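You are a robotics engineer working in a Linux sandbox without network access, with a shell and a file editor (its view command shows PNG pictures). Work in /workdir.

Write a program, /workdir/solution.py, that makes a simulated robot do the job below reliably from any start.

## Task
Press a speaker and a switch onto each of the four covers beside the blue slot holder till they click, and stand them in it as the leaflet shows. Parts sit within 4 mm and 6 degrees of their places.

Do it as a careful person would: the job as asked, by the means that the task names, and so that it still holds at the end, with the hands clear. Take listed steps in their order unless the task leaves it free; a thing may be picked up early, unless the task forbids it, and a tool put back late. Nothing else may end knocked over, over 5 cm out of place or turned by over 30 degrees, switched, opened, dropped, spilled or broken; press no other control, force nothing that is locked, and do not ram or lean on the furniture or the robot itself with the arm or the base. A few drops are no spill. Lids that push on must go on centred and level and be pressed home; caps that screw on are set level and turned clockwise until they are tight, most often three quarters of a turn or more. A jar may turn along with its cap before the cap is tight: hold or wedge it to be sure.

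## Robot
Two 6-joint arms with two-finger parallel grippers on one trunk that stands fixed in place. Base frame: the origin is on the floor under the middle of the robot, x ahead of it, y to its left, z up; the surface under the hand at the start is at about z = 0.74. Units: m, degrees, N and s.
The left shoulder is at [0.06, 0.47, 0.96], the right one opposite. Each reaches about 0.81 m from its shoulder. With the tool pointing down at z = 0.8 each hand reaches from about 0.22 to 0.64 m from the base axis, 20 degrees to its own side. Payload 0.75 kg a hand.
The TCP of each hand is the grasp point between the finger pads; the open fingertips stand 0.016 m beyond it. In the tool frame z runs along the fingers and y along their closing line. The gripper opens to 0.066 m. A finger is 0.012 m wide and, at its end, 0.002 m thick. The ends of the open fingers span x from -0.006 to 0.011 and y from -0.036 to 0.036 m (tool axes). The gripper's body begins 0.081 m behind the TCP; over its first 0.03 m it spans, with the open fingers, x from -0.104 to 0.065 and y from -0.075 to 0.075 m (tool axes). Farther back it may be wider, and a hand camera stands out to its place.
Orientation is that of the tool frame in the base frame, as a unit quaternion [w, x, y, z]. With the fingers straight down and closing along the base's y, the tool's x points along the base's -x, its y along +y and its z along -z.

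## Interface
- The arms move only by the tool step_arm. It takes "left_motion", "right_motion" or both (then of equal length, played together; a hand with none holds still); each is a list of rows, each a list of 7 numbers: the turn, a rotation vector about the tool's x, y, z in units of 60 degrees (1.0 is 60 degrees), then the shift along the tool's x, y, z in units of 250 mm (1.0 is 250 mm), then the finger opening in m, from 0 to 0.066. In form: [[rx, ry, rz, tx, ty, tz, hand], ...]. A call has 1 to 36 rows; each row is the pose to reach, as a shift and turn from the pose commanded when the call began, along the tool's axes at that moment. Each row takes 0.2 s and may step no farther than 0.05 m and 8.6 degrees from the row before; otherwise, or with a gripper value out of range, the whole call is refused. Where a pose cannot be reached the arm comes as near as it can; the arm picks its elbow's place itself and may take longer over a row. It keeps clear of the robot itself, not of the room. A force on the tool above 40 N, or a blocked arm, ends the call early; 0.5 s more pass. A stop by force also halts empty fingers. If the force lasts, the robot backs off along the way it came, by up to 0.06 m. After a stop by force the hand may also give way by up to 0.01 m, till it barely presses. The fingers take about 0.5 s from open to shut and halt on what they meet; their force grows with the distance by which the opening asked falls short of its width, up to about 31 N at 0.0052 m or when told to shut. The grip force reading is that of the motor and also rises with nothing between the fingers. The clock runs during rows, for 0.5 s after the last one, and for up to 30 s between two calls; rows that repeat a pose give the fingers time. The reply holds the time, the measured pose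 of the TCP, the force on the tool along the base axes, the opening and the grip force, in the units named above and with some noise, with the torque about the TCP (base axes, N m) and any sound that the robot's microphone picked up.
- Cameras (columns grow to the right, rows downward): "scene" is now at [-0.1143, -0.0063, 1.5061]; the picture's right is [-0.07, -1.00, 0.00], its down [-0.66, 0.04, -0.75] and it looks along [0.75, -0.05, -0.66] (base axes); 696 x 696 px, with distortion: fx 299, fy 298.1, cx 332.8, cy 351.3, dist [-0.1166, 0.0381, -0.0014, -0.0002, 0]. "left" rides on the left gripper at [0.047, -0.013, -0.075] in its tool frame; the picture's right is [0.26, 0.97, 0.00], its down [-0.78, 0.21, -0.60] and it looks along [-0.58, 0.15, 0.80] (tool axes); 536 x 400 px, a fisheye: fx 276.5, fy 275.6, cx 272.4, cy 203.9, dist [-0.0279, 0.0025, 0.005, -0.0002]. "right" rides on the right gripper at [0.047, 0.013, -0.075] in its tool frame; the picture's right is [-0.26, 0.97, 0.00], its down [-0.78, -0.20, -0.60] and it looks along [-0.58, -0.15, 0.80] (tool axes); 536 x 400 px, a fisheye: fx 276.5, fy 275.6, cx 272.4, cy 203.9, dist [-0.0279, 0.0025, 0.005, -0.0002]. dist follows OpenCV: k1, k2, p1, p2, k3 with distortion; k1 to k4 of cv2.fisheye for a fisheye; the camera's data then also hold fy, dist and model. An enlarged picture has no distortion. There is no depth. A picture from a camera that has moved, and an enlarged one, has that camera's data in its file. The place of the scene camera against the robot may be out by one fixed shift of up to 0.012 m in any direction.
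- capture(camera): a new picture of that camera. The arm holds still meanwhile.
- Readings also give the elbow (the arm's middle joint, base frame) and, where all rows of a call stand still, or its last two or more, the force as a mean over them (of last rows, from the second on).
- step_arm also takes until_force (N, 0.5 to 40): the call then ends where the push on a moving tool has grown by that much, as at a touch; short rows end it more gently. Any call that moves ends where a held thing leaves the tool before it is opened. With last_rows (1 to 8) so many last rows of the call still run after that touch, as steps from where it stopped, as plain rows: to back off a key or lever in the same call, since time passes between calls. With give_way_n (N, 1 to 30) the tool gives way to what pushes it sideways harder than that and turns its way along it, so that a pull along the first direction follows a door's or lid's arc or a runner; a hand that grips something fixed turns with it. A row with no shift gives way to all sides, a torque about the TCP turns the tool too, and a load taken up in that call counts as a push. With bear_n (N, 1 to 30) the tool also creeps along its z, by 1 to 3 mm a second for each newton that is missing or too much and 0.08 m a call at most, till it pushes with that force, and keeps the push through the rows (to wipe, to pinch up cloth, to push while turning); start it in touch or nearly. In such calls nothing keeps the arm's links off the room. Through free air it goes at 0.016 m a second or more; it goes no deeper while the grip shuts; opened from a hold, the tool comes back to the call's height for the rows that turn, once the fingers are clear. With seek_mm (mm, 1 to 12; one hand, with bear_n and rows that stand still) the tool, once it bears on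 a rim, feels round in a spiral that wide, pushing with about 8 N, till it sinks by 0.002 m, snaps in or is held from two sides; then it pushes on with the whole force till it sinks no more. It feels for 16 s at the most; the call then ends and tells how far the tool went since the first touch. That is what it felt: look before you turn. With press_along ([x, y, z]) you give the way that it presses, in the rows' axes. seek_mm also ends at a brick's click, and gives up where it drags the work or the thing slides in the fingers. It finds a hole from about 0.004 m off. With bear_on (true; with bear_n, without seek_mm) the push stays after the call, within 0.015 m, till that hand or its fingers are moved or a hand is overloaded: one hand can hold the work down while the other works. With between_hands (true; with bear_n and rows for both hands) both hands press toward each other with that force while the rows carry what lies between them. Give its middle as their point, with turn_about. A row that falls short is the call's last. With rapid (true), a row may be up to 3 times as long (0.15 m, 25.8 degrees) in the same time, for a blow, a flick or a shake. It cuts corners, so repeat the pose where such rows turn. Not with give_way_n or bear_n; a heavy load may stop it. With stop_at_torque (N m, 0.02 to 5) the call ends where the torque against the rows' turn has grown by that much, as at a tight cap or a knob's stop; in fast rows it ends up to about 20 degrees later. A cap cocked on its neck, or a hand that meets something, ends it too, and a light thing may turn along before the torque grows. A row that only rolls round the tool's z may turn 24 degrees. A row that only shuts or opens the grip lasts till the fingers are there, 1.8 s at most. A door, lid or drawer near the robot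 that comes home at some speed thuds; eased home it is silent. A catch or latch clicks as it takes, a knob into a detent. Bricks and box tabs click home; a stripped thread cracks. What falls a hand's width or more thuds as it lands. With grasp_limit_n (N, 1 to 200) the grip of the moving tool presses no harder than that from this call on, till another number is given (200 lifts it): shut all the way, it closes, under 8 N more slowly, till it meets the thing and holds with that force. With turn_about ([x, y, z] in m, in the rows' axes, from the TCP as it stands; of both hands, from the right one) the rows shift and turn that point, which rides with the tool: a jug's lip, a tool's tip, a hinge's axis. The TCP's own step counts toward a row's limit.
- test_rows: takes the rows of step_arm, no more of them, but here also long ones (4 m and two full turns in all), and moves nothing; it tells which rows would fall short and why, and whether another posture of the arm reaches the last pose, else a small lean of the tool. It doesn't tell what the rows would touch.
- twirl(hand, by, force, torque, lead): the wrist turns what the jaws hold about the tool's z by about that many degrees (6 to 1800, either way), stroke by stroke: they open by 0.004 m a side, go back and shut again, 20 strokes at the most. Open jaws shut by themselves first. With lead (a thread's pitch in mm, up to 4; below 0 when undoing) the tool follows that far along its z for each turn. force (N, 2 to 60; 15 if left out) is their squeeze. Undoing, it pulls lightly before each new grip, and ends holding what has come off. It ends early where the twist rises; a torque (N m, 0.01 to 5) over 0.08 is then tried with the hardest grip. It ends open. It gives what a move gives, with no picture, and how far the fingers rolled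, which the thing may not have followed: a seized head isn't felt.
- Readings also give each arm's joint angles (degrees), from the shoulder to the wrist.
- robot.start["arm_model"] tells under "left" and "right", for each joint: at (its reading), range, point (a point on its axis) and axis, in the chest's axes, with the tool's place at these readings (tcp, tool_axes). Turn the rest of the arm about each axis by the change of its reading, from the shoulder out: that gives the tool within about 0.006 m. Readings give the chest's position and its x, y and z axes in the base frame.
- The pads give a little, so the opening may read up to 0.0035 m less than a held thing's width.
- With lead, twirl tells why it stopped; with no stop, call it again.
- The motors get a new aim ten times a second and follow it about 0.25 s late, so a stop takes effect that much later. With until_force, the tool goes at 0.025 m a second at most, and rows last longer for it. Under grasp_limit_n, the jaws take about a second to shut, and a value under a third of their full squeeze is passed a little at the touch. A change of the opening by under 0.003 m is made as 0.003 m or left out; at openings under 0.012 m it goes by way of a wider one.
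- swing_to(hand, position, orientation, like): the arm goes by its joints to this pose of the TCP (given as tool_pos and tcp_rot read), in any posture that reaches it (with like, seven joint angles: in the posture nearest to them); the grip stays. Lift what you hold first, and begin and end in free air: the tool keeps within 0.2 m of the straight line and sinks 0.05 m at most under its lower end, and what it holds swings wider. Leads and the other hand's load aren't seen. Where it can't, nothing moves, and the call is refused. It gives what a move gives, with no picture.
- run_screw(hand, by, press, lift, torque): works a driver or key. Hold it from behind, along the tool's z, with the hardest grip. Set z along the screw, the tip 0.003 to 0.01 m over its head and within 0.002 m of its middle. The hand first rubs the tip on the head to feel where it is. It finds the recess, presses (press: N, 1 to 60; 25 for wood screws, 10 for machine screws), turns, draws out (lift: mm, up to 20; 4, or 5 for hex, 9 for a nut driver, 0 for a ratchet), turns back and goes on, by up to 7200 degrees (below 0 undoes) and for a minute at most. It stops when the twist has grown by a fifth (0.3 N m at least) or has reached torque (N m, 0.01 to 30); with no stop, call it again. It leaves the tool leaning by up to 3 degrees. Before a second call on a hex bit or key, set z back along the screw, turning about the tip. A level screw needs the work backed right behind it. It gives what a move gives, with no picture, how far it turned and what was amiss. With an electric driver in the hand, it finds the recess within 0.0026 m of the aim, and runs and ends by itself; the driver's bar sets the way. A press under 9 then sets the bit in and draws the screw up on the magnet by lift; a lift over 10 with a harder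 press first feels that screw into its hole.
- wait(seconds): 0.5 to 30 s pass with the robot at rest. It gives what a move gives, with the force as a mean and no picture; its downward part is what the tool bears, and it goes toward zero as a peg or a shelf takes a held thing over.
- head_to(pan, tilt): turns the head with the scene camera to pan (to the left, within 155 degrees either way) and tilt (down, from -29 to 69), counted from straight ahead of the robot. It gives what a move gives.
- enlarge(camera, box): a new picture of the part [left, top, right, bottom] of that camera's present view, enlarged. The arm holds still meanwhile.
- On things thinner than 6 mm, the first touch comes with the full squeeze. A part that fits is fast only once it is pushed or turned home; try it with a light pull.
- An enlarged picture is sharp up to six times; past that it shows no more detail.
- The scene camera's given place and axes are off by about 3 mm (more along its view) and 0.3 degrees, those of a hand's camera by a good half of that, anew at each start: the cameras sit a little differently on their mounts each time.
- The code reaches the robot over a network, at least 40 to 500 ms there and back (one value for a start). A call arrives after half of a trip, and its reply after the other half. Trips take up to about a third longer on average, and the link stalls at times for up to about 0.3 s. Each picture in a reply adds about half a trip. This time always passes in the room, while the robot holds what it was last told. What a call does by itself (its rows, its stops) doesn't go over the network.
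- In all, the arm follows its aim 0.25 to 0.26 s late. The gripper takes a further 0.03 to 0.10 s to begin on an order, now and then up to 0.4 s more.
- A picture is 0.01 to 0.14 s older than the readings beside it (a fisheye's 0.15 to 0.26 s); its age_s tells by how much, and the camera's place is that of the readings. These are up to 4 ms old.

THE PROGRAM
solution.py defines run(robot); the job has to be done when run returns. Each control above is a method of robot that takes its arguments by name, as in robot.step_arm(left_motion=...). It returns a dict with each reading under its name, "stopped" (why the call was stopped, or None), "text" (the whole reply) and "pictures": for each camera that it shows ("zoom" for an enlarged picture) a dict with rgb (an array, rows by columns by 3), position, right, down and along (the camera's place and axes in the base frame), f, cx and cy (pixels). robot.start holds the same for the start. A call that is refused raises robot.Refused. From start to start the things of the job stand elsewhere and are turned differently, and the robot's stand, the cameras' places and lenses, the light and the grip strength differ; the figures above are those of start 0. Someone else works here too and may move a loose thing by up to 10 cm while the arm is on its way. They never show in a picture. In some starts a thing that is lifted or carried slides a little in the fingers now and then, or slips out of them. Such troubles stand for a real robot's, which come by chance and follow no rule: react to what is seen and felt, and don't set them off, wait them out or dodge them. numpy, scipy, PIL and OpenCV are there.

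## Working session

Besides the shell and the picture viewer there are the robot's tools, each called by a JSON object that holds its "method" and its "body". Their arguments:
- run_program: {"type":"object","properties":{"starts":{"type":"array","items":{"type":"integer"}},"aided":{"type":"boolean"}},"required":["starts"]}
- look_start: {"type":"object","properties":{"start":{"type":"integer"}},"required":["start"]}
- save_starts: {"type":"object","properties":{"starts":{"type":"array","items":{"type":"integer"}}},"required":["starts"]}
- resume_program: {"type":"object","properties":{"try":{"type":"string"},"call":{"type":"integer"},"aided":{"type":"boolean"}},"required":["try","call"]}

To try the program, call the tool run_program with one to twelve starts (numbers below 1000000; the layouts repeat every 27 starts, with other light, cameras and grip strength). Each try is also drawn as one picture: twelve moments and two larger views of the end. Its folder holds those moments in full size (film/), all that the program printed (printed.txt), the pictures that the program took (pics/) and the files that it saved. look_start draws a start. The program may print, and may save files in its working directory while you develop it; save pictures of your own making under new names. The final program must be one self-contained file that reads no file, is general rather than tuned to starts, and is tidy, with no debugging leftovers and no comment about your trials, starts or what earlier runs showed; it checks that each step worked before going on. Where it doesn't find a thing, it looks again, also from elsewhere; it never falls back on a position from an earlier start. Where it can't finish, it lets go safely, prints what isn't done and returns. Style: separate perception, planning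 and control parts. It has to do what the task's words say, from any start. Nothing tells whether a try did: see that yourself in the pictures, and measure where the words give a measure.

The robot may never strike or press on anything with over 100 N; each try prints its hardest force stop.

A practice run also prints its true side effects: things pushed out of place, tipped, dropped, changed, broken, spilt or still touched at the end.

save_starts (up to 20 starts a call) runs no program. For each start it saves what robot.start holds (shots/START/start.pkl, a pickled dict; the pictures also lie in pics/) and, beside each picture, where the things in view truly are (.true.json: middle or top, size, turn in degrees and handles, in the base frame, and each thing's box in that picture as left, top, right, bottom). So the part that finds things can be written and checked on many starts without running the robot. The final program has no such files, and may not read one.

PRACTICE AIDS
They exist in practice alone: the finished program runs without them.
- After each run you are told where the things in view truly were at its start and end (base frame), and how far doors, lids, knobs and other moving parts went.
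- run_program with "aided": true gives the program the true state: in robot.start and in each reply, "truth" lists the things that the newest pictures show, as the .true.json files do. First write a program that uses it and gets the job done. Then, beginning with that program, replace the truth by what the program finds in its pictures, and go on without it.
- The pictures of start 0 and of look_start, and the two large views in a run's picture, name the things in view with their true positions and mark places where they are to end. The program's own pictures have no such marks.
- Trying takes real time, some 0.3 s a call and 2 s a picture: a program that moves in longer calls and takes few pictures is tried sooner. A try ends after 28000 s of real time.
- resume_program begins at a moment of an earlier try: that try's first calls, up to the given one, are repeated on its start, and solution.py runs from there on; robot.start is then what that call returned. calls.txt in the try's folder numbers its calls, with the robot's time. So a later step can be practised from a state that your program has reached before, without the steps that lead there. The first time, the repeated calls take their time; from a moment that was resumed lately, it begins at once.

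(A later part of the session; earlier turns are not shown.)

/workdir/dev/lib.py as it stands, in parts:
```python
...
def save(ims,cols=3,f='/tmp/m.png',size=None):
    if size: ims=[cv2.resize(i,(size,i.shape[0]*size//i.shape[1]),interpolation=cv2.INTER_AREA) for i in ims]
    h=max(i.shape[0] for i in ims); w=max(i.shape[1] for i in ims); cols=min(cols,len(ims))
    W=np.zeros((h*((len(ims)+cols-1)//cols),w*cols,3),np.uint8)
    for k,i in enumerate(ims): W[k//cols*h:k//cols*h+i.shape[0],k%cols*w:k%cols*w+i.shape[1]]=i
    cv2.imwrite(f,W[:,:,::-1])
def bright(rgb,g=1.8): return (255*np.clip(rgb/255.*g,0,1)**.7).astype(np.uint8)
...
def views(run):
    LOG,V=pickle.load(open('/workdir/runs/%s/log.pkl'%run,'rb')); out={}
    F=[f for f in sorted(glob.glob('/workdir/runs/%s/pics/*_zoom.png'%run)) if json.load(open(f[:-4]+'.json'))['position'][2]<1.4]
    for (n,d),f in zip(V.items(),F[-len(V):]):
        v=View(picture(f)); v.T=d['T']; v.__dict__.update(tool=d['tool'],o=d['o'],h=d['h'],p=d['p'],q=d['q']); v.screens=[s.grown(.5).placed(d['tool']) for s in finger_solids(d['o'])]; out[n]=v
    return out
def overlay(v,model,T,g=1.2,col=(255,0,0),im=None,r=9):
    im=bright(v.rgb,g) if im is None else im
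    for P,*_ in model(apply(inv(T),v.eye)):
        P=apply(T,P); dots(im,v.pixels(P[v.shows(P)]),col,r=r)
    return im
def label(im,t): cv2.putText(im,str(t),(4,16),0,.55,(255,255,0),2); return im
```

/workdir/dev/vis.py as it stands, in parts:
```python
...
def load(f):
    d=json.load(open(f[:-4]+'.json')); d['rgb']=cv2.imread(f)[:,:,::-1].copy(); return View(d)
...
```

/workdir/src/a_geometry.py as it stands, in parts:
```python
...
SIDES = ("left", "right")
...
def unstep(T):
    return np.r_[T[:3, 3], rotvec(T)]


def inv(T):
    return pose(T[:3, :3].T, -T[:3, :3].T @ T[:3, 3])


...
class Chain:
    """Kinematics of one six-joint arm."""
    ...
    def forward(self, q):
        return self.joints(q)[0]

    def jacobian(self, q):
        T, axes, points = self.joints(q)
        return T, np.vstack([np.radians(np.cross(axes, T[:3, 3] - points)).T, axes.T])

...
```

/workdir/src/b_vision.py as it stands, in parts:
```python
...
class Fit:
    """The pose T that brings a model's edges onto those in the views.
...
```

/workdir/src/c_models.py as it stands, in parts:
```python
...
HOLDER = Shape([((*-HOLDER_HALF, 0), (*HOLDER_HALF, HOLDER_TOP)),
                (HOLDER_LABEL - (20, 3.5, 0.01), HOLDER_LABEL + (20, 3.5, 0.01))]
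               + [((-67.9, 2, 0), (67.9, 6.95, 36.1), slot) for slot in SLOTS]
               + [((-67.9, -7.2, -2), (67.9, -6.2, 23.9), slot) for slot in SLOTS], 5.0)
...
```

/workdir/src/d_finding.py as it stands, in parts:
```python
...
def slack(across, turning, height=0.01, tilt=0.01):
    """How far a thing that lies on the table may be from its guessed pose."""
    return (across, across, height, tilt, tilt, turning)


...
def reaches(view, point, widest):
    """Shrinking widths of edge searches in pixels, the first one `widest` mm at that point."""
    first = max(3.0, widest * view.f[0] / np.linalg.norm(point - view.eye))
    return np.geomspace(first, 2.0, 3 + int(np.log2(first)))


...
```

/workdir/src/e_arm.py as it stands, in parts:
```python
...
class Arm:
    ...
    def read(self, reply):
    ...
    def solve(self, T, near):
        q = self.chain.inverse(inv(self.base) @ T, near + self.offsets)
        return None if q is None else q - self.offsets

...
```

View /tmp/m.png

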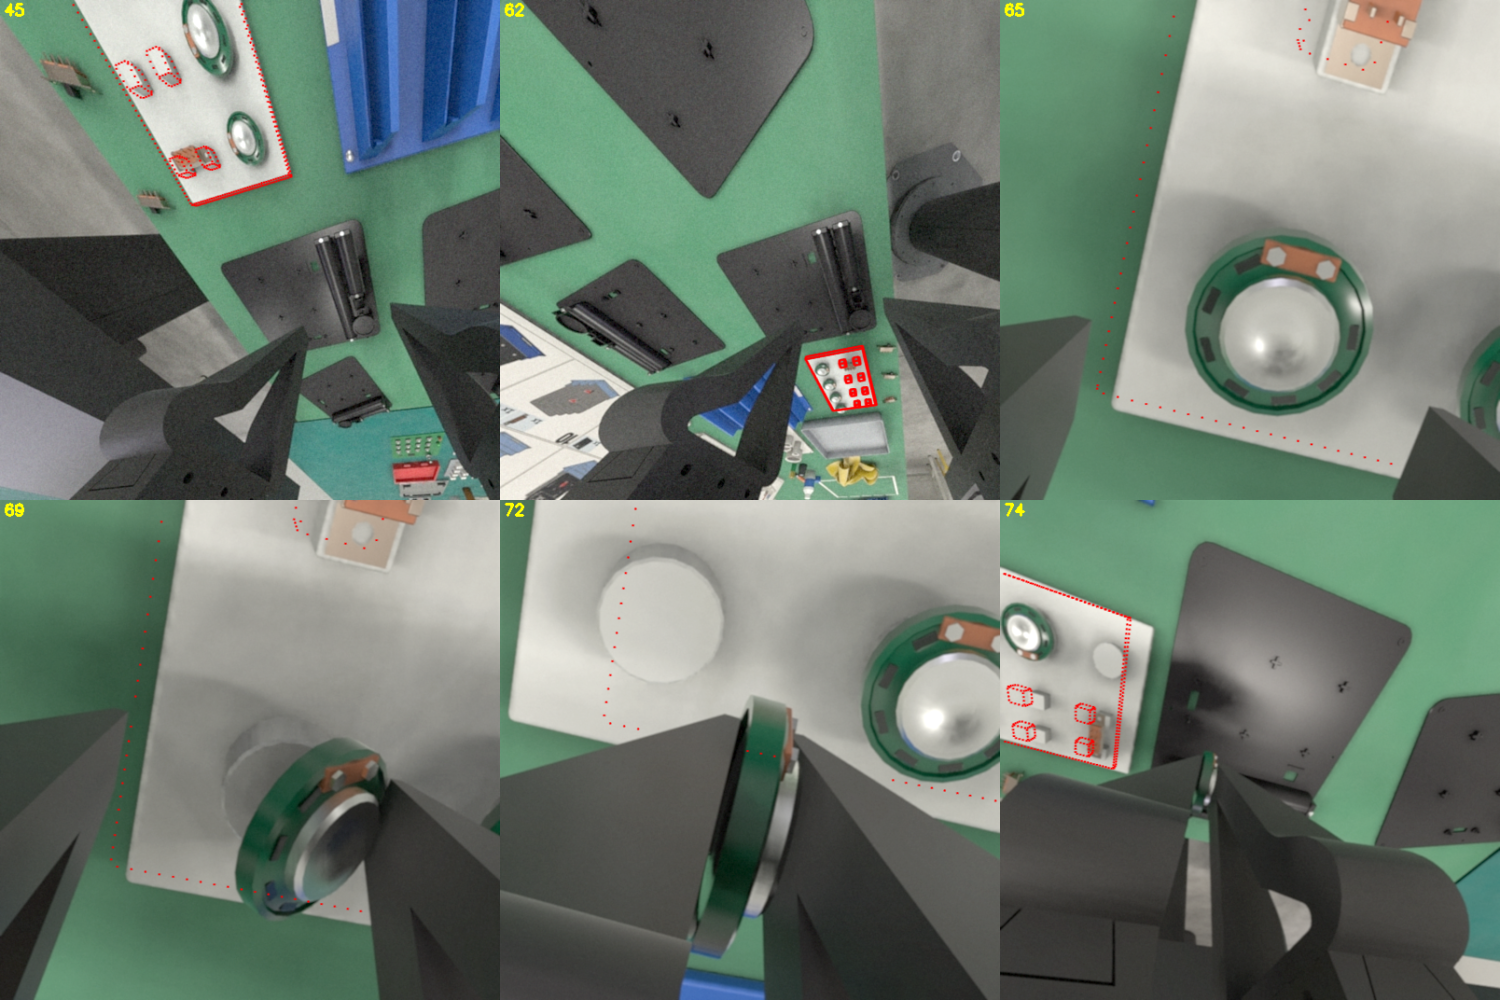

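```bash
cd /workdir; cat > dev/a1.py <<'EOF'
exec(open('dev/lib.py').read())
LOG,V=pickle.load(open('runs/%s/log.pkl'%sys.argv[1],'rb')); am=pickle.load(open('shots/0/start.pkl','rb'))['arm_model']
K={h:Chain(am[h],[0,0,.96]) for h in SIDES}
def inner(k,c,q):
    a=k.forward(c)[:3,3]; c=np.r_[c[:3],q[3:]]
    for _ in range(3): T,J=k.jacobian(c); c[:3]+=np.linalg.solve(J[:3,:3],a-T[:3,3])
    return c
for l in LOG:
    if not int(sys.argv[2])<=l['call']<=int(sys.argv[3]): continue
    k=K[l['h']]; c=l['C'][-1]
    print(l['call'],l['h'][0],len(l['C']),'P' if 'path' in l else 'n','dc',(c-l['c0']) if 'path' not in l else np.sign(l['path'][-1]-l['path'][-2]) if len(l['path'])>1 else 0,'dq',(l['q']-l['q0']),'e',c-l['q'],'lag',(inner(k,c,l['q'])-l['q'])[:3])
EOF
python3 dev/a1.py 012_start0 46 92
```

```text
46 r 8 P dc [-1.  1.  1.  1. -1.  1.] dq [ -0.11   5.76   5.01   0.11 -10.92   0.21] e [ 0.04 -0.32 -0.08 -0.02 -0.09 -0.01] lag [ 0.03 -0.28 -0.17]
47 r 3 n dc [-0.03  0.75 -0.03 -0.02 -0.72  0.01] dq [ 0.01  0.85 -0.   -0.1  -0.57  0.1 ] e [-0.   -0.42 -0.11  0.07 -0.24 -0.1 ] lag [ 0.02 -0.3  -0.35]
49 r 1 n dc [0. 0. 0. 0. 0. 0.] dq [-0.    0.05 -0.09  0.   -0.13  0.16] e [ 0.01 -0.43 -0.08  0.07 -0.2  -0.26] lag [ 0.03 -0.33 -0.28]
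51 r 6 P dc [ 1. -1. -1.  1.  1. -1.] dq [ 0.11 -3.91 -0.15  0.    3.66  0.02] e [ 0.07 -2.87 -1.28  0.09  0.79 -0.28] lag [ 0.09 -3.28 -0.47]
56 r 22 P dc [0. 0. 0. 0. 0. 0.] dq [   8.74  -15.19   31.9    -0.35  -17.8  -168.38] e [ 0.18 -2.77 -0.03 -0.15 -0.14  0.19] lag [ 0.13 -2.72 -0.13]
57 r 6 P dc [-1.  1.  1. -1. -1.  1.] dq [ 0.11  2.63  0.59 -0.29 -3.22  0.59] e [ 0.06 -0.23 -0.35  0.09  0.19 -0.25] lag [ 0.09 -0.29 -0.21]
58 r 1 n dc [-0.06  0.31 -0.   -0.01 -0.31 -0.04] dq [-0.    0.27  0.06  0.   -0.26  0.  ] e [ 0.   -0.18 -0.4   0.08  0.14 -0.29] lag [ 0.02 -0.23 -0.3 ]
59 r 2 n dc [ 0.    0.86 -1.41  0.03  0.55 -0.05] dq [-0.01  0.53 -0.47  0.01  0.14 -0.09] e [ 0.02  0.15 -1.35  0.09  0.54 -0.25] lag [ 0.04 -0.04 -0.95]
60 r 1 n dc [0. 0. 0. 0. 0. 0.] dq [-0.    0.33 -0.65 -0.12  0.53 -0.01] e [ 0.02 -0.18 -0.7   0.21  0.01 -0.25] lag [ 0.08 -0.18 -0.68]
61 r 7 P dc [ 1. -1. -1.  1.  1. -1.] dq [ 0.16 -8.8  -2.58  0.37 11.41 -0.32] e [ 0.12 -2.78 -0.75 -0.09  0.22  0.05] lag [ 0.09 -2.87 -0.58]
63 r 18 P dc [0. 0. 0. 0. 0. 0.] dq [-51.78 -50.1   48.45   0.93   1.73  38.2 ] e [ 0.05 -1.58  0.16 -0.07 -0.35  0.57] lag [ 0.   -1.34 -0.07]
64 l 18 P dc [-1.  1.  1. -1. -1. -1.] dq [ 48.19  58.58 -57.62  -0.74  -0.99  48.48] e [ 0.08 -0.27  0.06  0.04 -0.03  0.11] lag [ 0.09 -0.25  0.03]
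66 l 5 P dc [-1.  1. -1.  1. -1. -1.] dq [-0.27  3.18  0.01  0.19 -2.81 -2.91] e [-0.07 -0.38 -0.58  0.06 -0.39 -0.22] lag [-0.05 -0.22 -0.9 ]
67 l 1 n dc [ 0.    0.47 -0.32  0.   -0.15 -0.  ] dq [ 0.    0.42 -0.2   0.   -0.1   0.  ] e [-0.07 -0.33 -0.7   0.05 -0.44 -0.22] lag [-0.05 -0.16 -1.06]
68 l 2 n dc [ 0.    0.5  -0.28  0.   -0.22 -0.  ] dq [-0.02  0.52 -0.35 -0.09 -0.17  0.  ] e [-0.05 -0.35 -0.63  0.14 -0.49 -0.23] lag [-0.   -0.15 -1.04]
70 l 1 n dc [0. 0. 0. 0. 0. 0.] dq [-0.17  0.15 -0.14 -0.01 -0.18 -0.39] e [ 0.12 -0.47 -0.46  0.15 -0.29  0.15] lag [ 0.17 -0.35 -0.69]
71 l 6 P dc [ 1. -1. -1.  1.  1. -1.] dq [ 0.02 -3.76 -0.87  0.01  4.97  0.09] e [ 0.1  -3.1  -0.51  0.14 -0.23  0.06] lag [ 0.15 -3.   -0.7 ]
73 l 19 P dc [ 0.  0.  0. -1.  0.  0.] dq [   6.89    6.74  -17.48   -1.89    9.56 -168.81] e [ 0.13 -0.45 -0.68  0.07  0.08 -0.46] lag [ 0.15 -0.49 -0.6 ]
75 l 6 P dc [ 1. -1.  1. -1. -1.  1.] dq [  4.83  -4.1   14.64  -0.08 -10.55   4.78] e [ 0.2  -2.94  0.05 -0.15 -0.06  0.17] lag [ 0.15 -2.92  0.  ]
76 l 5 P dc [ 1.  1.  1. -1. -1.  1.] dq [ 0.11  1.49  0.33 -0.2  -1.22  0.1 ] e [ 0.09 -0.37 -0.01  0.02 -0.45  0.12] lag [ 0.09 -0.18 -0.39]
77 l 2 n dc [ 0.    0.91 -1.53  0.01  0.62 -0.02] dq [ 0.01  0.82 -0.72  0.    0.12  0.  ] e [ 0.08 -0.28 -0.82  0.02  0.05  0.11] lag [ 0.08 -0.3  -0.78]
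78 l 1 n dc [ 0.    0.42 -0.32 -0.   -0.1   0.  ] dq [-0.01  0.49 -0.55 -0.    0.06 -0.  ] e [ 0.09 -0.35 -0.59  0.03 -0.12  0.11] lag [ 0.1  -0.3  -0.69]
80 l 1 n dc [-0.23  0.21 -0.    0.01 -0.21 -0.23] dq [-0.13  0.33 -0.16 -0.08 -0.05 -0.03] e [-0.13 -0.43 -0.5   0.04 -0.34 -0.12] lag [-0.12 -0.29 -0.79]
81 l 1 n dc [ 0.    0.07  0.   -0.   -0.07  0.  ] dq [ 0.01  0.09 -0.05  0.    0.    0.  ] e [-0.14 -0.45 -0.45  0.04 -0.41 -0.12] lag [-0.13 -0.28 -0.8 ]
82 l 1 n dc [-0.    0.06 -0.02 -0.   -0.04 -0.  ] dq [-0.    0.06 -0.03  0.01 -0.   -0.  ] e [-0.14 -0.45 -0.45  0.02 -0.45 -0.12] lag [-0.13 -0.26 -0.83]
84 l 1 n dc [0. 0. 0. 0. 0. 0.] dq [-0.13  0.18 -0.26 -0.04 -0.09 -0.01] e [-0.09 -0.56 -0.24  0.   -0.43 -0.13] lag [-0.09 -0.38 -0.61]
86 l 5 P dc [ 1. -1. -1.  1.  1. -1.] dq [-0.12 -1.51 -0.62 -0.08  2.57 -0.03] e [-0.08 -3.45 -0.34  0.2  -0.23 -0.1 ] lag [-0.01 -3.35 -0.54]
87 l 1 n dc [0. 0. 0. 0. 0. 0.] dq [ 0.   -0.13 -0.11  0.2  -0.01  0.01] e [-0.08 -3.32 -0.23  0.   -0.23 -0.11] lag [-0.08 -3.22 -0.43]
89 l 5 P dc [-1.  1.  1.  1. -1. -1.] dq [-0.8   0.69  0.43  1.51 -0.88 -1.91] e [-0.16 -0.62  0.4   0.3  -0.7  -0.56] lag [-0.06 -0.32 -0.2 ]
90 l 2 n dc [ 0.03  0.37 -0.    0.   -0.36  0.03] dq [-0.    0.24  0.08 -0.   -0.38 -0.  ] e [-0.12 -0.49  0.31  0.3  -0.68 -0.53] lag [-0.03 -0.2  -0.27]
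91 l 2 n dc [ 0.04  0.42 -0.01  0.   -0.41  0.03] dq [-0.    0.29  0.   -0.01 -0.35  0.  ] e [-0.09 -0.36  0.31  0.31 -0.74 -0.5 ] lag [ 0.01 -0.04 -0.33]
92 l 2 n dc [ 0.    0.44  0.22 -0.03  0.03 -0.  ] dq [-0.    0.02  0.03  0.   -0.18 -0.31] e [-0.08  0.07  0.5   0.27 -0.54 -0.19] lag [0.   0.3  0.04]
```

```bash
cd /workdir; cat > dev/g7.py <<'EOF'
exec(open('dev/lib.py').read())
V=views('012_start0'); ims=[]; n,st,arms,_=pickle.load(open('runs/012_start0/cal.pkl','rb')); H=st['holder']
for n,v in V.items():
    if not 14<n<41: continue
    im=bright(v.rgb,1.2)
    if np.linalg.norm(v.p-H[:3,3])<20:
        r=Fit([v],holder_outline,H,slack(10,3,10,3),reaches(v,H[:3,3],14)); f=Fit([v],HOLDER,r.T,slack(10,3,10,3),(2,2)); print(n,r.share,f.share,unstep(inv(H)@r.T),unstep(inv(H)@f.T)); overlay(v,holder_outline,r.T,im=im)
    else:
        C=min(st['covers'],key=lambda T:np.linalg.norm(T[:3,3]-v.p)); f=Fit([v],lying_cover,C,slack(10,3,10,3),reaches(v,C[:3,3],14)); print(n,f.share,f.hits,unstep(inv(C)@f.T)); overlay(v,lying_cover,f.T,im=im)
    ims.append(label(im,n))
save(ims,4,size=400)
EOF
python3 dev/g7.py
```

```text
16 0.9928057553956835 138 [ 6.62 -1.17  3.75  0.21 -1.54  0.33]
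18 0.9798657718120806 146 [ 1.85 -2.87 -1.51 -0.17 -0.09 -0.1 ]
20 0.7247706422018348 0.7398601398601399 [-0.58 -4.79  2.56  0.29 -0.07 -0.24] [-1.1  -3.91  1.76  0.15 -0.16 -0.24]
22 0.5154639175257731 0.31859756097560976 [-0.33 -0.13 -5.87  1.02 -0.3  -0.88] [-0.2  -0.15 -7.41  1.57 -0.28 -0.84]
24 0.5979381443298969 0.4121813031161473 [ 2.86 -6.84  4.02  0.89 -1.7  -0.23] [ 2.26 -7.26  5.6   0.79 -0.88 -0.46]
26 0.950354609929078 134 [ 4.48 -7.34 -2.13 -1.   -0.38  0.11]
29 0.950920245398773 155 [-5.66 -1.9   1.81  2.39  2.25  2.48]
31 0.9714285714285714 136 [ 3.58 -1.37  0.56  0.45  0.17 -0.13]
33 0.9793103448275862 142 [-0.54 -2.14 -1.02 -0.02 -0.34 -0.13]
35 1.0 139 [ 0.15 -2.59 -0.39 -0.25 -0.36 -0.04]
37 0.9942528735632183 173 [ 0.3  -2.44  0.48  0.19  0.22 -0.22]
39 0.32142857142857145 45 [ 3.46 -3.54  2.31  1.26 -0.23  1.78]
```

View /tmp/m.png

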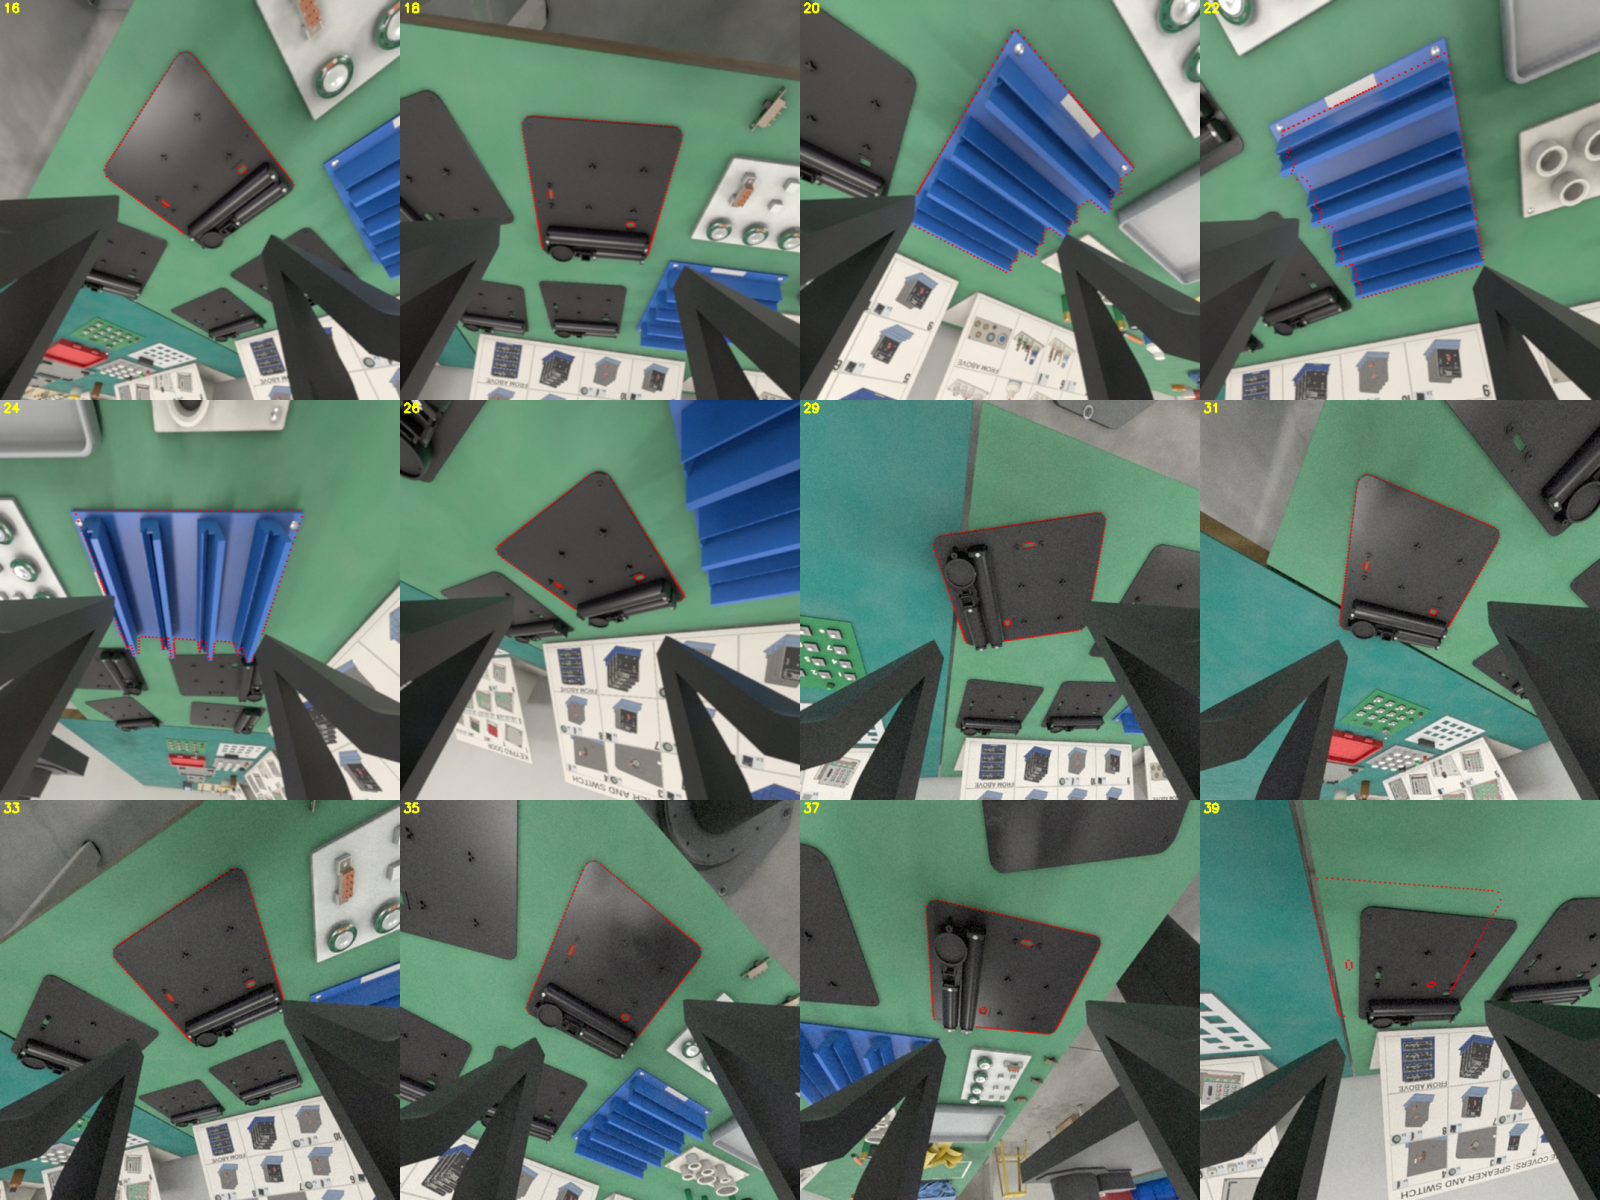

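```bash
cd /workdir && wc -l src/*.py dev/*.py && cat src/a_geometry.py src/b_vision.py
```

```text
   155 src/a_geometry.py
   214 src/b_vision.py
   139 src/c_models.py
   128 src/d_finding.py
   234 src/e_arm.py
    55 src/f_calibration.py
    15 src/g_planning.py
    64 src/h_task.py
    11 dev/a1.py
    33 dev/arm.py
    33 dev/base.py
    54 dev/cal1.py
    28 dev/cal2.py
    42 dev/cal3.py
    49 dev/cal4.py
    35 dev/ctl0.py
    27 dev/e1.py
    15 dev/e2.py
    32 dev/e3.py
    38 dev/e4.py
    45 dev/e5.py
     8 dev/g1.py
    10 dev/g2.py
     9 dev/g3.py
    10 dev/g4.py
    32 dev/g5.py
     5 dev/g6.py
    11 dev/g7.py
    35 dev/geo.py
    51 dev/harness.py
    35 dev/kin.py
    36 dev/lib.py
    45 dev/m1.py
    13 dev/mont.py
     3 dev/show.py
    13 dev/t_survey.py
    22 dev/tv.py
    79 dev/vis.py
    45 dev/x1.py
    33 dev/x2.py
     8 dev/x3.py
     8 dev/x4.py
    31 dev/x5.py
  1988 total
"""Fits a speaker and a switch to each of four covers and stands the covers in the slot holder."""
import itertools

import cv2
import numpy as np
from scipy.ndimage import gaussian_filter1d, map_coordinates
from scipy.optimize import least_squares

# ======================================================================================
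# Geometry. Lengths are in mm and angles in degrees; a pose is a 4 x 4 matrix.
# ======================================================================================

TABLE = 740.0
SIDES = ("left", "right")


def rot(vector):
    return cv2.Rodrigues(np.radians(np.asarray(vector, float)))[0]


def rotvec(R):
    R = R[:3, :3]
    w = np.array([R[2, 1] - R[1, 2], R[0, 2] - R[2, 0], R[1, 0] - R[0, 1]]) / 2
    s, c = np.linalg.norm(w), (np.trace(R) - 1) / 2
    if c < -0.99:
        return np.degrees(cv2.Rodrigues(np.ascontiguousarray(R))[0].ravel())
    return np.degrees(w * (np.arctan2(s, c) / s if s > 1e-12 else 1.0))


def pose(R=None, p=(0, 0, 0)):
    T = np.eye(4)
    if R is not None:
        T[:3, :3] = R[:3, :3]
    T[:3, 3] = p
    return T


def shift(x=0.0, y=0.0, z=0.0):
    return pose(None, (x, y, z))


def turn(x=0.0, y=0.0, z=0.0):
    return pose(rot((x, y, z)))


def step(x):
    return pose(rot(x[3:6]), x[:3])


def unstep(T):
    return np.r_[T[:3, 3], rotvec(T)]


def inv(T):
    return pose(T[:3, :3].T, -T[:3, :3].T @ T[:3, 3])


def apply(T, points):
    return np.asarray(points, float) @ T[:3, :3].T + T[:3, 3]


def blend(A, B, t):
    return pose(A[:3, :3] @ rot(t * rotvec(inv(A) @ B)), (1 - t) * A[:3, 3] + t * B[:3, 3])


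def gap(A, B):
    """Distance and angle between two poses."""
    return np.linalg.norm(A[:3, 3] - B[:3, 3]), np.linalg.norm(rotvec(inv(A) @ B))


def unit(v):
    return v / (np.linalg.norm(v, axis=-1, keepdims=True) + 1e-12)


def square_up(M):
    u, _, vt = np.linalg.svd(np.asarray(M, float))
    return u @ vt


def flat(x, y, yaw, z=TABLE):
    return shift(x, y, z) @ turn(z=yaw)


def yaw_of(T):
    return np.degrees(np.arctan2(T[1, 0], T[0, 0]))


def wrap(angle):
    return (angle + 180.0) % 360.0 - 180.0


def from_quaternion(q):
    q = unit(np.asarray(q, float))
    return rot(unit(q[1:]) * 2 * np.degrees(np.arctan2(np.linalg.norm(q[1:]), q[0])))


def to_quaternion(T):
    v = np.radians(rotvec(T))
    half = np.linalg.norm(v) / 2
    return [float(np.cos(half))] + [float(a) for a in unit(v) * np.sin(half)]


DOWN = turn(y=180)


def aim(p, yaw=0.0, lean=0.0):
    """Tool pose at p, fingers down, turned by yaw and leaning so that the fingers point ahead."""
    return shift(*p) @ turn(z=yaw) @ turn(y=-lean) @ DOWN


class Chain:
    """Kinematics of one six-joint arm."""
    USED = [0, 1, 3, 4, 5, 6]

    def __init__(self, model, chest):
        chest = 1000 * np.asarray(chest, float)
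        self.at = np.array(model["at"], float)[self.USED]
        self.limits = np.array(model["range"], float)[self.USED]
        self.points = 1000 * np.array(model["point"], float)[self.USED] + chest
        self.axes = unit(np.array(model["axis"], float)[self.USED])
        self.tool = pose(square_up(np.array(model["tool_axes"]).T), 1000 * np.array(model["tcp"]) + chest)

    def joints(self, q):
        """The tool's pose, and each joint's axis and a point on it."""
        T, axes, points = np.eye(4), [], []
        for axis, point, angle in zip(self.axes, self.points, q - self.at):
            axes.append(T[:3, :3] @ axis)
            points.append(apply(T, point))
            R = rot(axis * angle)
            T = T @ pose(R, point - R @ point)
        return T @ self.tool, np.array(axes), np.array(points)

    def forward(self, q):
        return self.joints(q)[0]

    def jacobian(self, q):
        T, axes, points = self.joints(q)
        return T, np.vstack([np.radians(np.cross(axes, T[:3, 3] - points)).T, axes.T])

    def inverse(self, target, q):
        """Joint angles for a pose, nearest to q; None where it is out of reach."""
        q = np.array(q, float)
        for _ in range(40):
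            T, J = self.jacobian(q)
            error = np.r_[target[:3, 3] - T[:3, 3], rotvec(target[:3, :3] @ T[:3, :3].T)]
            if np.abs(error).max() < 1e-3:
                return q
            change = np.linalg.solve(J.T @ J + 1e-4 * np.eye(6), J.T @ error)
            q += change * min(1.0, 20 / np.abs(change).max())
        return None

    def room(self, q):
        """Degrees left to the nearest joint limit."""
        return np.minimum(q - self.limits[:, 0], self.limits[:, 1] - q).min()


# ======================================================================================
# Perception, part 1: cameras and the fitting of edge models to pictures.
# ======================================================================================

class View:
    """A picture with its lens and the pose T of its camera."""

    def __init__(self, data):
        self.rgb = np.asarray(data["rgb"], np.float32)[..., :3]
        self.f = np.array([data["f"], data.get("fy", data["f"])], float)
        self.c = np.array([data["cx"], data["cy"]], float) - 0.5
        self.lens = data.get("model")
        self.dist = np.array(data.get("dist", []), float)
        axes = square_up(np.array([data["right"], data["down"], data["along"]]).T)
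        self.T = pose(axes, 1000 * np.array(data["position"], float))
        self.screens = []

    @property
    def eye(self):
        return self.T[:3, 3]

    def pixels(self, points):
        X = apply(inv(self.T), points)
        if self.lens == "fisheye":
            r = np.hypot(X[..., 0], X[..., 1]) + 1e-9
            t = np.arctan2(r, X[..., 2])
            xy = X[..., :2] * (t * np.polyval(np.r_[self.dist[::-1], 1], t * t) / r)[..., None]
        else:
            xy = X[..., :2] / np.maximum(X[..., 2:], 0.1)
            if self.dist.any():
                k1, k2, p1, p2, k3 = self.dist
                x, y = xy[..., 0], xy[..., 1]
                r2 = x * x + y * y
                g = 1 + r2 * (k1 + r2 * (k2 + r2 * k3))
                xy = np.stack([x * g + 2 * p1 * x * y + p2 * (r2 + 2 * x * x),
                               y * g + p1 * (r2 + 2 * y * y) + 2 * p2 * x * y], -1)
        return xy * self.f + self.c

    def rays(self, pixels):
        """Directions through the pixels of a picture without distortion."""
        xy = (np.asarray(pixels, float) - self.c) / self.f
        return unit(np.concatenate([xy, np.ones_like(xy[..., :1])], -1)) @ self.T[:3, :3].T

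    def on_level(self, pixels, z):
        rays = self.rays(pixels)
        return self.eye + rays * (z - self.eye[2]) / rays[..., 2:]

    def shows(self, points, border=3):
        """Which points lie in the picture with none of the screens before them."""
        uv = self.pixels(points)
        seen = ((uv > border) & (uv < np.array(self.rgb.shape[1::-1]) - 1 - border)).all(-1)
        seen &= apply(inv(self.T), points)[..., 2] > 5
        for screen in self.screens:
            seen &= ~screen.hides(self.eye, points)
        return seen

    def colours(self, pixels):
        return np.stack([sample(self.rgb[..., k], pixels) for k in range(3)], -1)

    def rectified(self, T, xs, ys):
        """The picture as it lies on the xy plane of the pose T."""
        grid = np.stack(np.broadcast_arrays(xs[None, :], ys[:, None], 0.0), -1)
        uv = self.pixels(apply(T, grid)).astype(np.float32)
        return cv2.remap(self.rgb, uv[..., 0], uv[..., 1], cv2.INTER_LINEAR)


def sample(image, pixels):
    return map_coordinates(image, [pixels[..., 1], pixels[..., 0]], order=1, mode="nearest")


class Solid:
    """A convex body: all points with normals . point <= offsets."""

    def __init__(self, normals, offsets):
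        self.normals, self.offsets = np.asarray(normals, float), np.asarray(offsets, float)

    @staticmethod
    def box(low, high):
        return Solid(np.vstack([np.eye(3), -np.eye(3)]), np.r_[high, -np.asarray(low, float)])

    @staticmethod
    def disc(centre, radius, z0, z1):
        normals = circle((0, 0, 0), 1.0, 16)[0]
        return Solid(np.vstack([normals, [0, 0, 1], [0, 0, -1]]), np.r_[normals[:, :2] @ centre + radius, z1, -z0])

    def placed(self, T):
        normals = self.normals @ T[:3, :3].T
        return Solid(normals, self.offsets + normals @ T[:3, 3])

    def grown(self, by):
        return Solid(self.normals, self.offsets + by * np.linalg.norm(self.normals, axis=1))

    def distance(self, points):
        return ((points @ self.normals.T - self.offsets) / np.linalg.norm(self.normals, axis=1)).max(-1)

    def span(self, eye, directions):
        """Where the rays enter and leave the body, in lengths of their directions."""
        speed = directions @ self.normals.T
        t = (self.offsets - self.normals @ eye) / np.where(np.abs(speed) < 1e-9, 1e-9, speed)
        return np.where(speed <= -1e-9, t, 0).max(-1), np.where(speed > -1e-9, t, 1e9).min(-1)

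    def hides(self, eye, points):
        enter, leave = self.span(eye, points - eye)
        return enter < np.minimum(leave, 1)


def segment(a, b, spacing):
    a, b = np.asarray(a, float), np.asarray(b, float)
    n = max(1, round(np.linalg.norm(b - a) / spacing))
    return a + (b - a) * ((np.arange(n) + 0.5) / n)[:, None], np.tile(unit(b - a), (n, 1))


def circle(centre, radius, n, start=0.0, end=360.0):
    a = np.radians(start + (end - start) * (np.arange(n) + 0.5) / n)
    return (centre + radius * np.c_[np.cos(a), np.sin(a), 0 * a],
            np.c_[-np.sin(a), np.cos(a), 0 * a] * np.sign(end - start))


def join(parts):
    return tuple(np.vstack(column) for column in zip(*parts))


def greenness(rgb):
    return rgb[..., 1:2] - rgb[..., 0:1]


def blueness(rgb):
    return 200 * (rgb[..., 2:3] - rgb[..., 1:2]) / (rgb[..., 2:3] + rgb[..., 1:2] + 10)


def brightness(rgb):
    return rgb.mean(-1, keepdims=True)


def colour(rgb):
    return rgb / np.sqrt(3)


def find_edges(view, points, tangents, reach, channel=colour, polarity=0, least=4.0):
    """Looks across each model edge for the strongest step in the picture.

    Polarity +1 asks for a rise toward the outside of an outline that runs anticlockwise.
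    Gives the pixels found, the directions across the edges, and the steps (0 where none).
    """
    uv = view.pixels(points)
    along = unit(view.pixels(points + 0.05 * tangents) - uv)
    across = np.c_[-along[:, 1], along[:, 0]]
    offsets = np.arange(-reach - 3, reach + 3.01, 0.5)
    lines = uv[:, None] + offsets[:, None] * across[:, None]
    profile = channel(np.mean([view.colours(lines + s * along[:, None]) for s in (-1.3, 0, 1.3)], 0))
    slope = 2 * gaussian_filter1d(profile, 2, axis=1, order=1, mode="nearest")
    slope = polarity * slope[..., 0] if polarity else np.linalg.norm(slope, axis=-1)
    peaks = (slope[:, 6:-6] >= slope[:, 5:-7]) & (slope[:, 6:-6] >= slope[:, 7:-5])
    merit = np.sqrt(np.maximum(slope[:, 6:-6], 0)) * peaks * (1 - 0.6 * (offsets[6:-6] / reach) ** 2)
    rows, best = np.arange(len(uv)), merit.argmax(1) + 6
    a, b, c = (slope[rows, best + k] for k in (-1, 0, 1))
    found = offsets[best] + 0.25 * np.clip((a - c) / np.minimum(a - 2 * b + c, -1e-9), -1, 1)
    return uv + found[:, None] * across, across, b * (merit.max(1) > 0) * (b > least)


class Matches:
    """Edges of a model at the pose T, matched to one view.

    A model is a function of the eye's place that gives groups of
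    (points, tangents, channel, polarity, least step), all in the model's frame.
    """

    def __init__(self, view, model, T, reach):
        self.view, self.looked = view, 0
        found = [(np.zeros((0, 3)), np.zeros((0, 2)), np.zeros((0, 2)))]
        for points, tangents, *how in model(apply(inv(T), view.eye)):
            seen = view.shows(apply(T, points))
            if seen.any():
                pixels, across, steps = find_edges(view, apply(T, points[seen]), tangents[seen] @ T[:3, :3].T,
                                                   reach, *how)
                found.append((points[seen][steps > 0], pixels[steps > 0], across[steps > 0]))
                self.looked += seen.sum()
        self.points, self.pixels, self.across = join(found)

    def errors(self, T):
        return ((self.view.pixels(apply(T, self.points)) - self.pixels) * self.across).sum(1)


class Fit:
    """The pose T that brings a model's edges onto those in the views.

    `slack` tells how far the pose may lie from the guess, in mm along and degrees about the
    model's axes; `reaches` are the widths of the searches, in pixels.
    """

    def __init__(self, views, model, guess, slack, reaches, close=0.7):
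        slack = np.asarray(slack, float)
        x = np.zeros(6)
        for reach in reaches:
            matches = [Matches(view, model, guess @ step(x * slack), reach) for view in views]

            def errors(x):
                T = guess @ step(x * slack)
                return np.concatenate([m.errors(T) for m in matches])

            scale = max(0.3, reach / 5)
            for _ in range(5):
                e = errors(x)
                J = np.stack([(errors(x + 1e-3 * d) - e) * 1e3 for d in np.eye(6)], 1)
                weights = 1 / (scale ** 2 + e ** 2) / 4
                normal = J.T @ (J * weights[:, None]) + np.eye(6)
                x = x - np.linalg.solve(normal, J.T @ (e * weights) + x)
        self.T = guess @ step(x * slack)
        self.matches = matches
        self.hits = int((np.abs(errors(x)) < close).sum())
        self.share = self.hits / max(1, sum(m.looked for m in matches))
        self.covariance = np.linalg.inv(normal) * np.outer(slack, slack)
```

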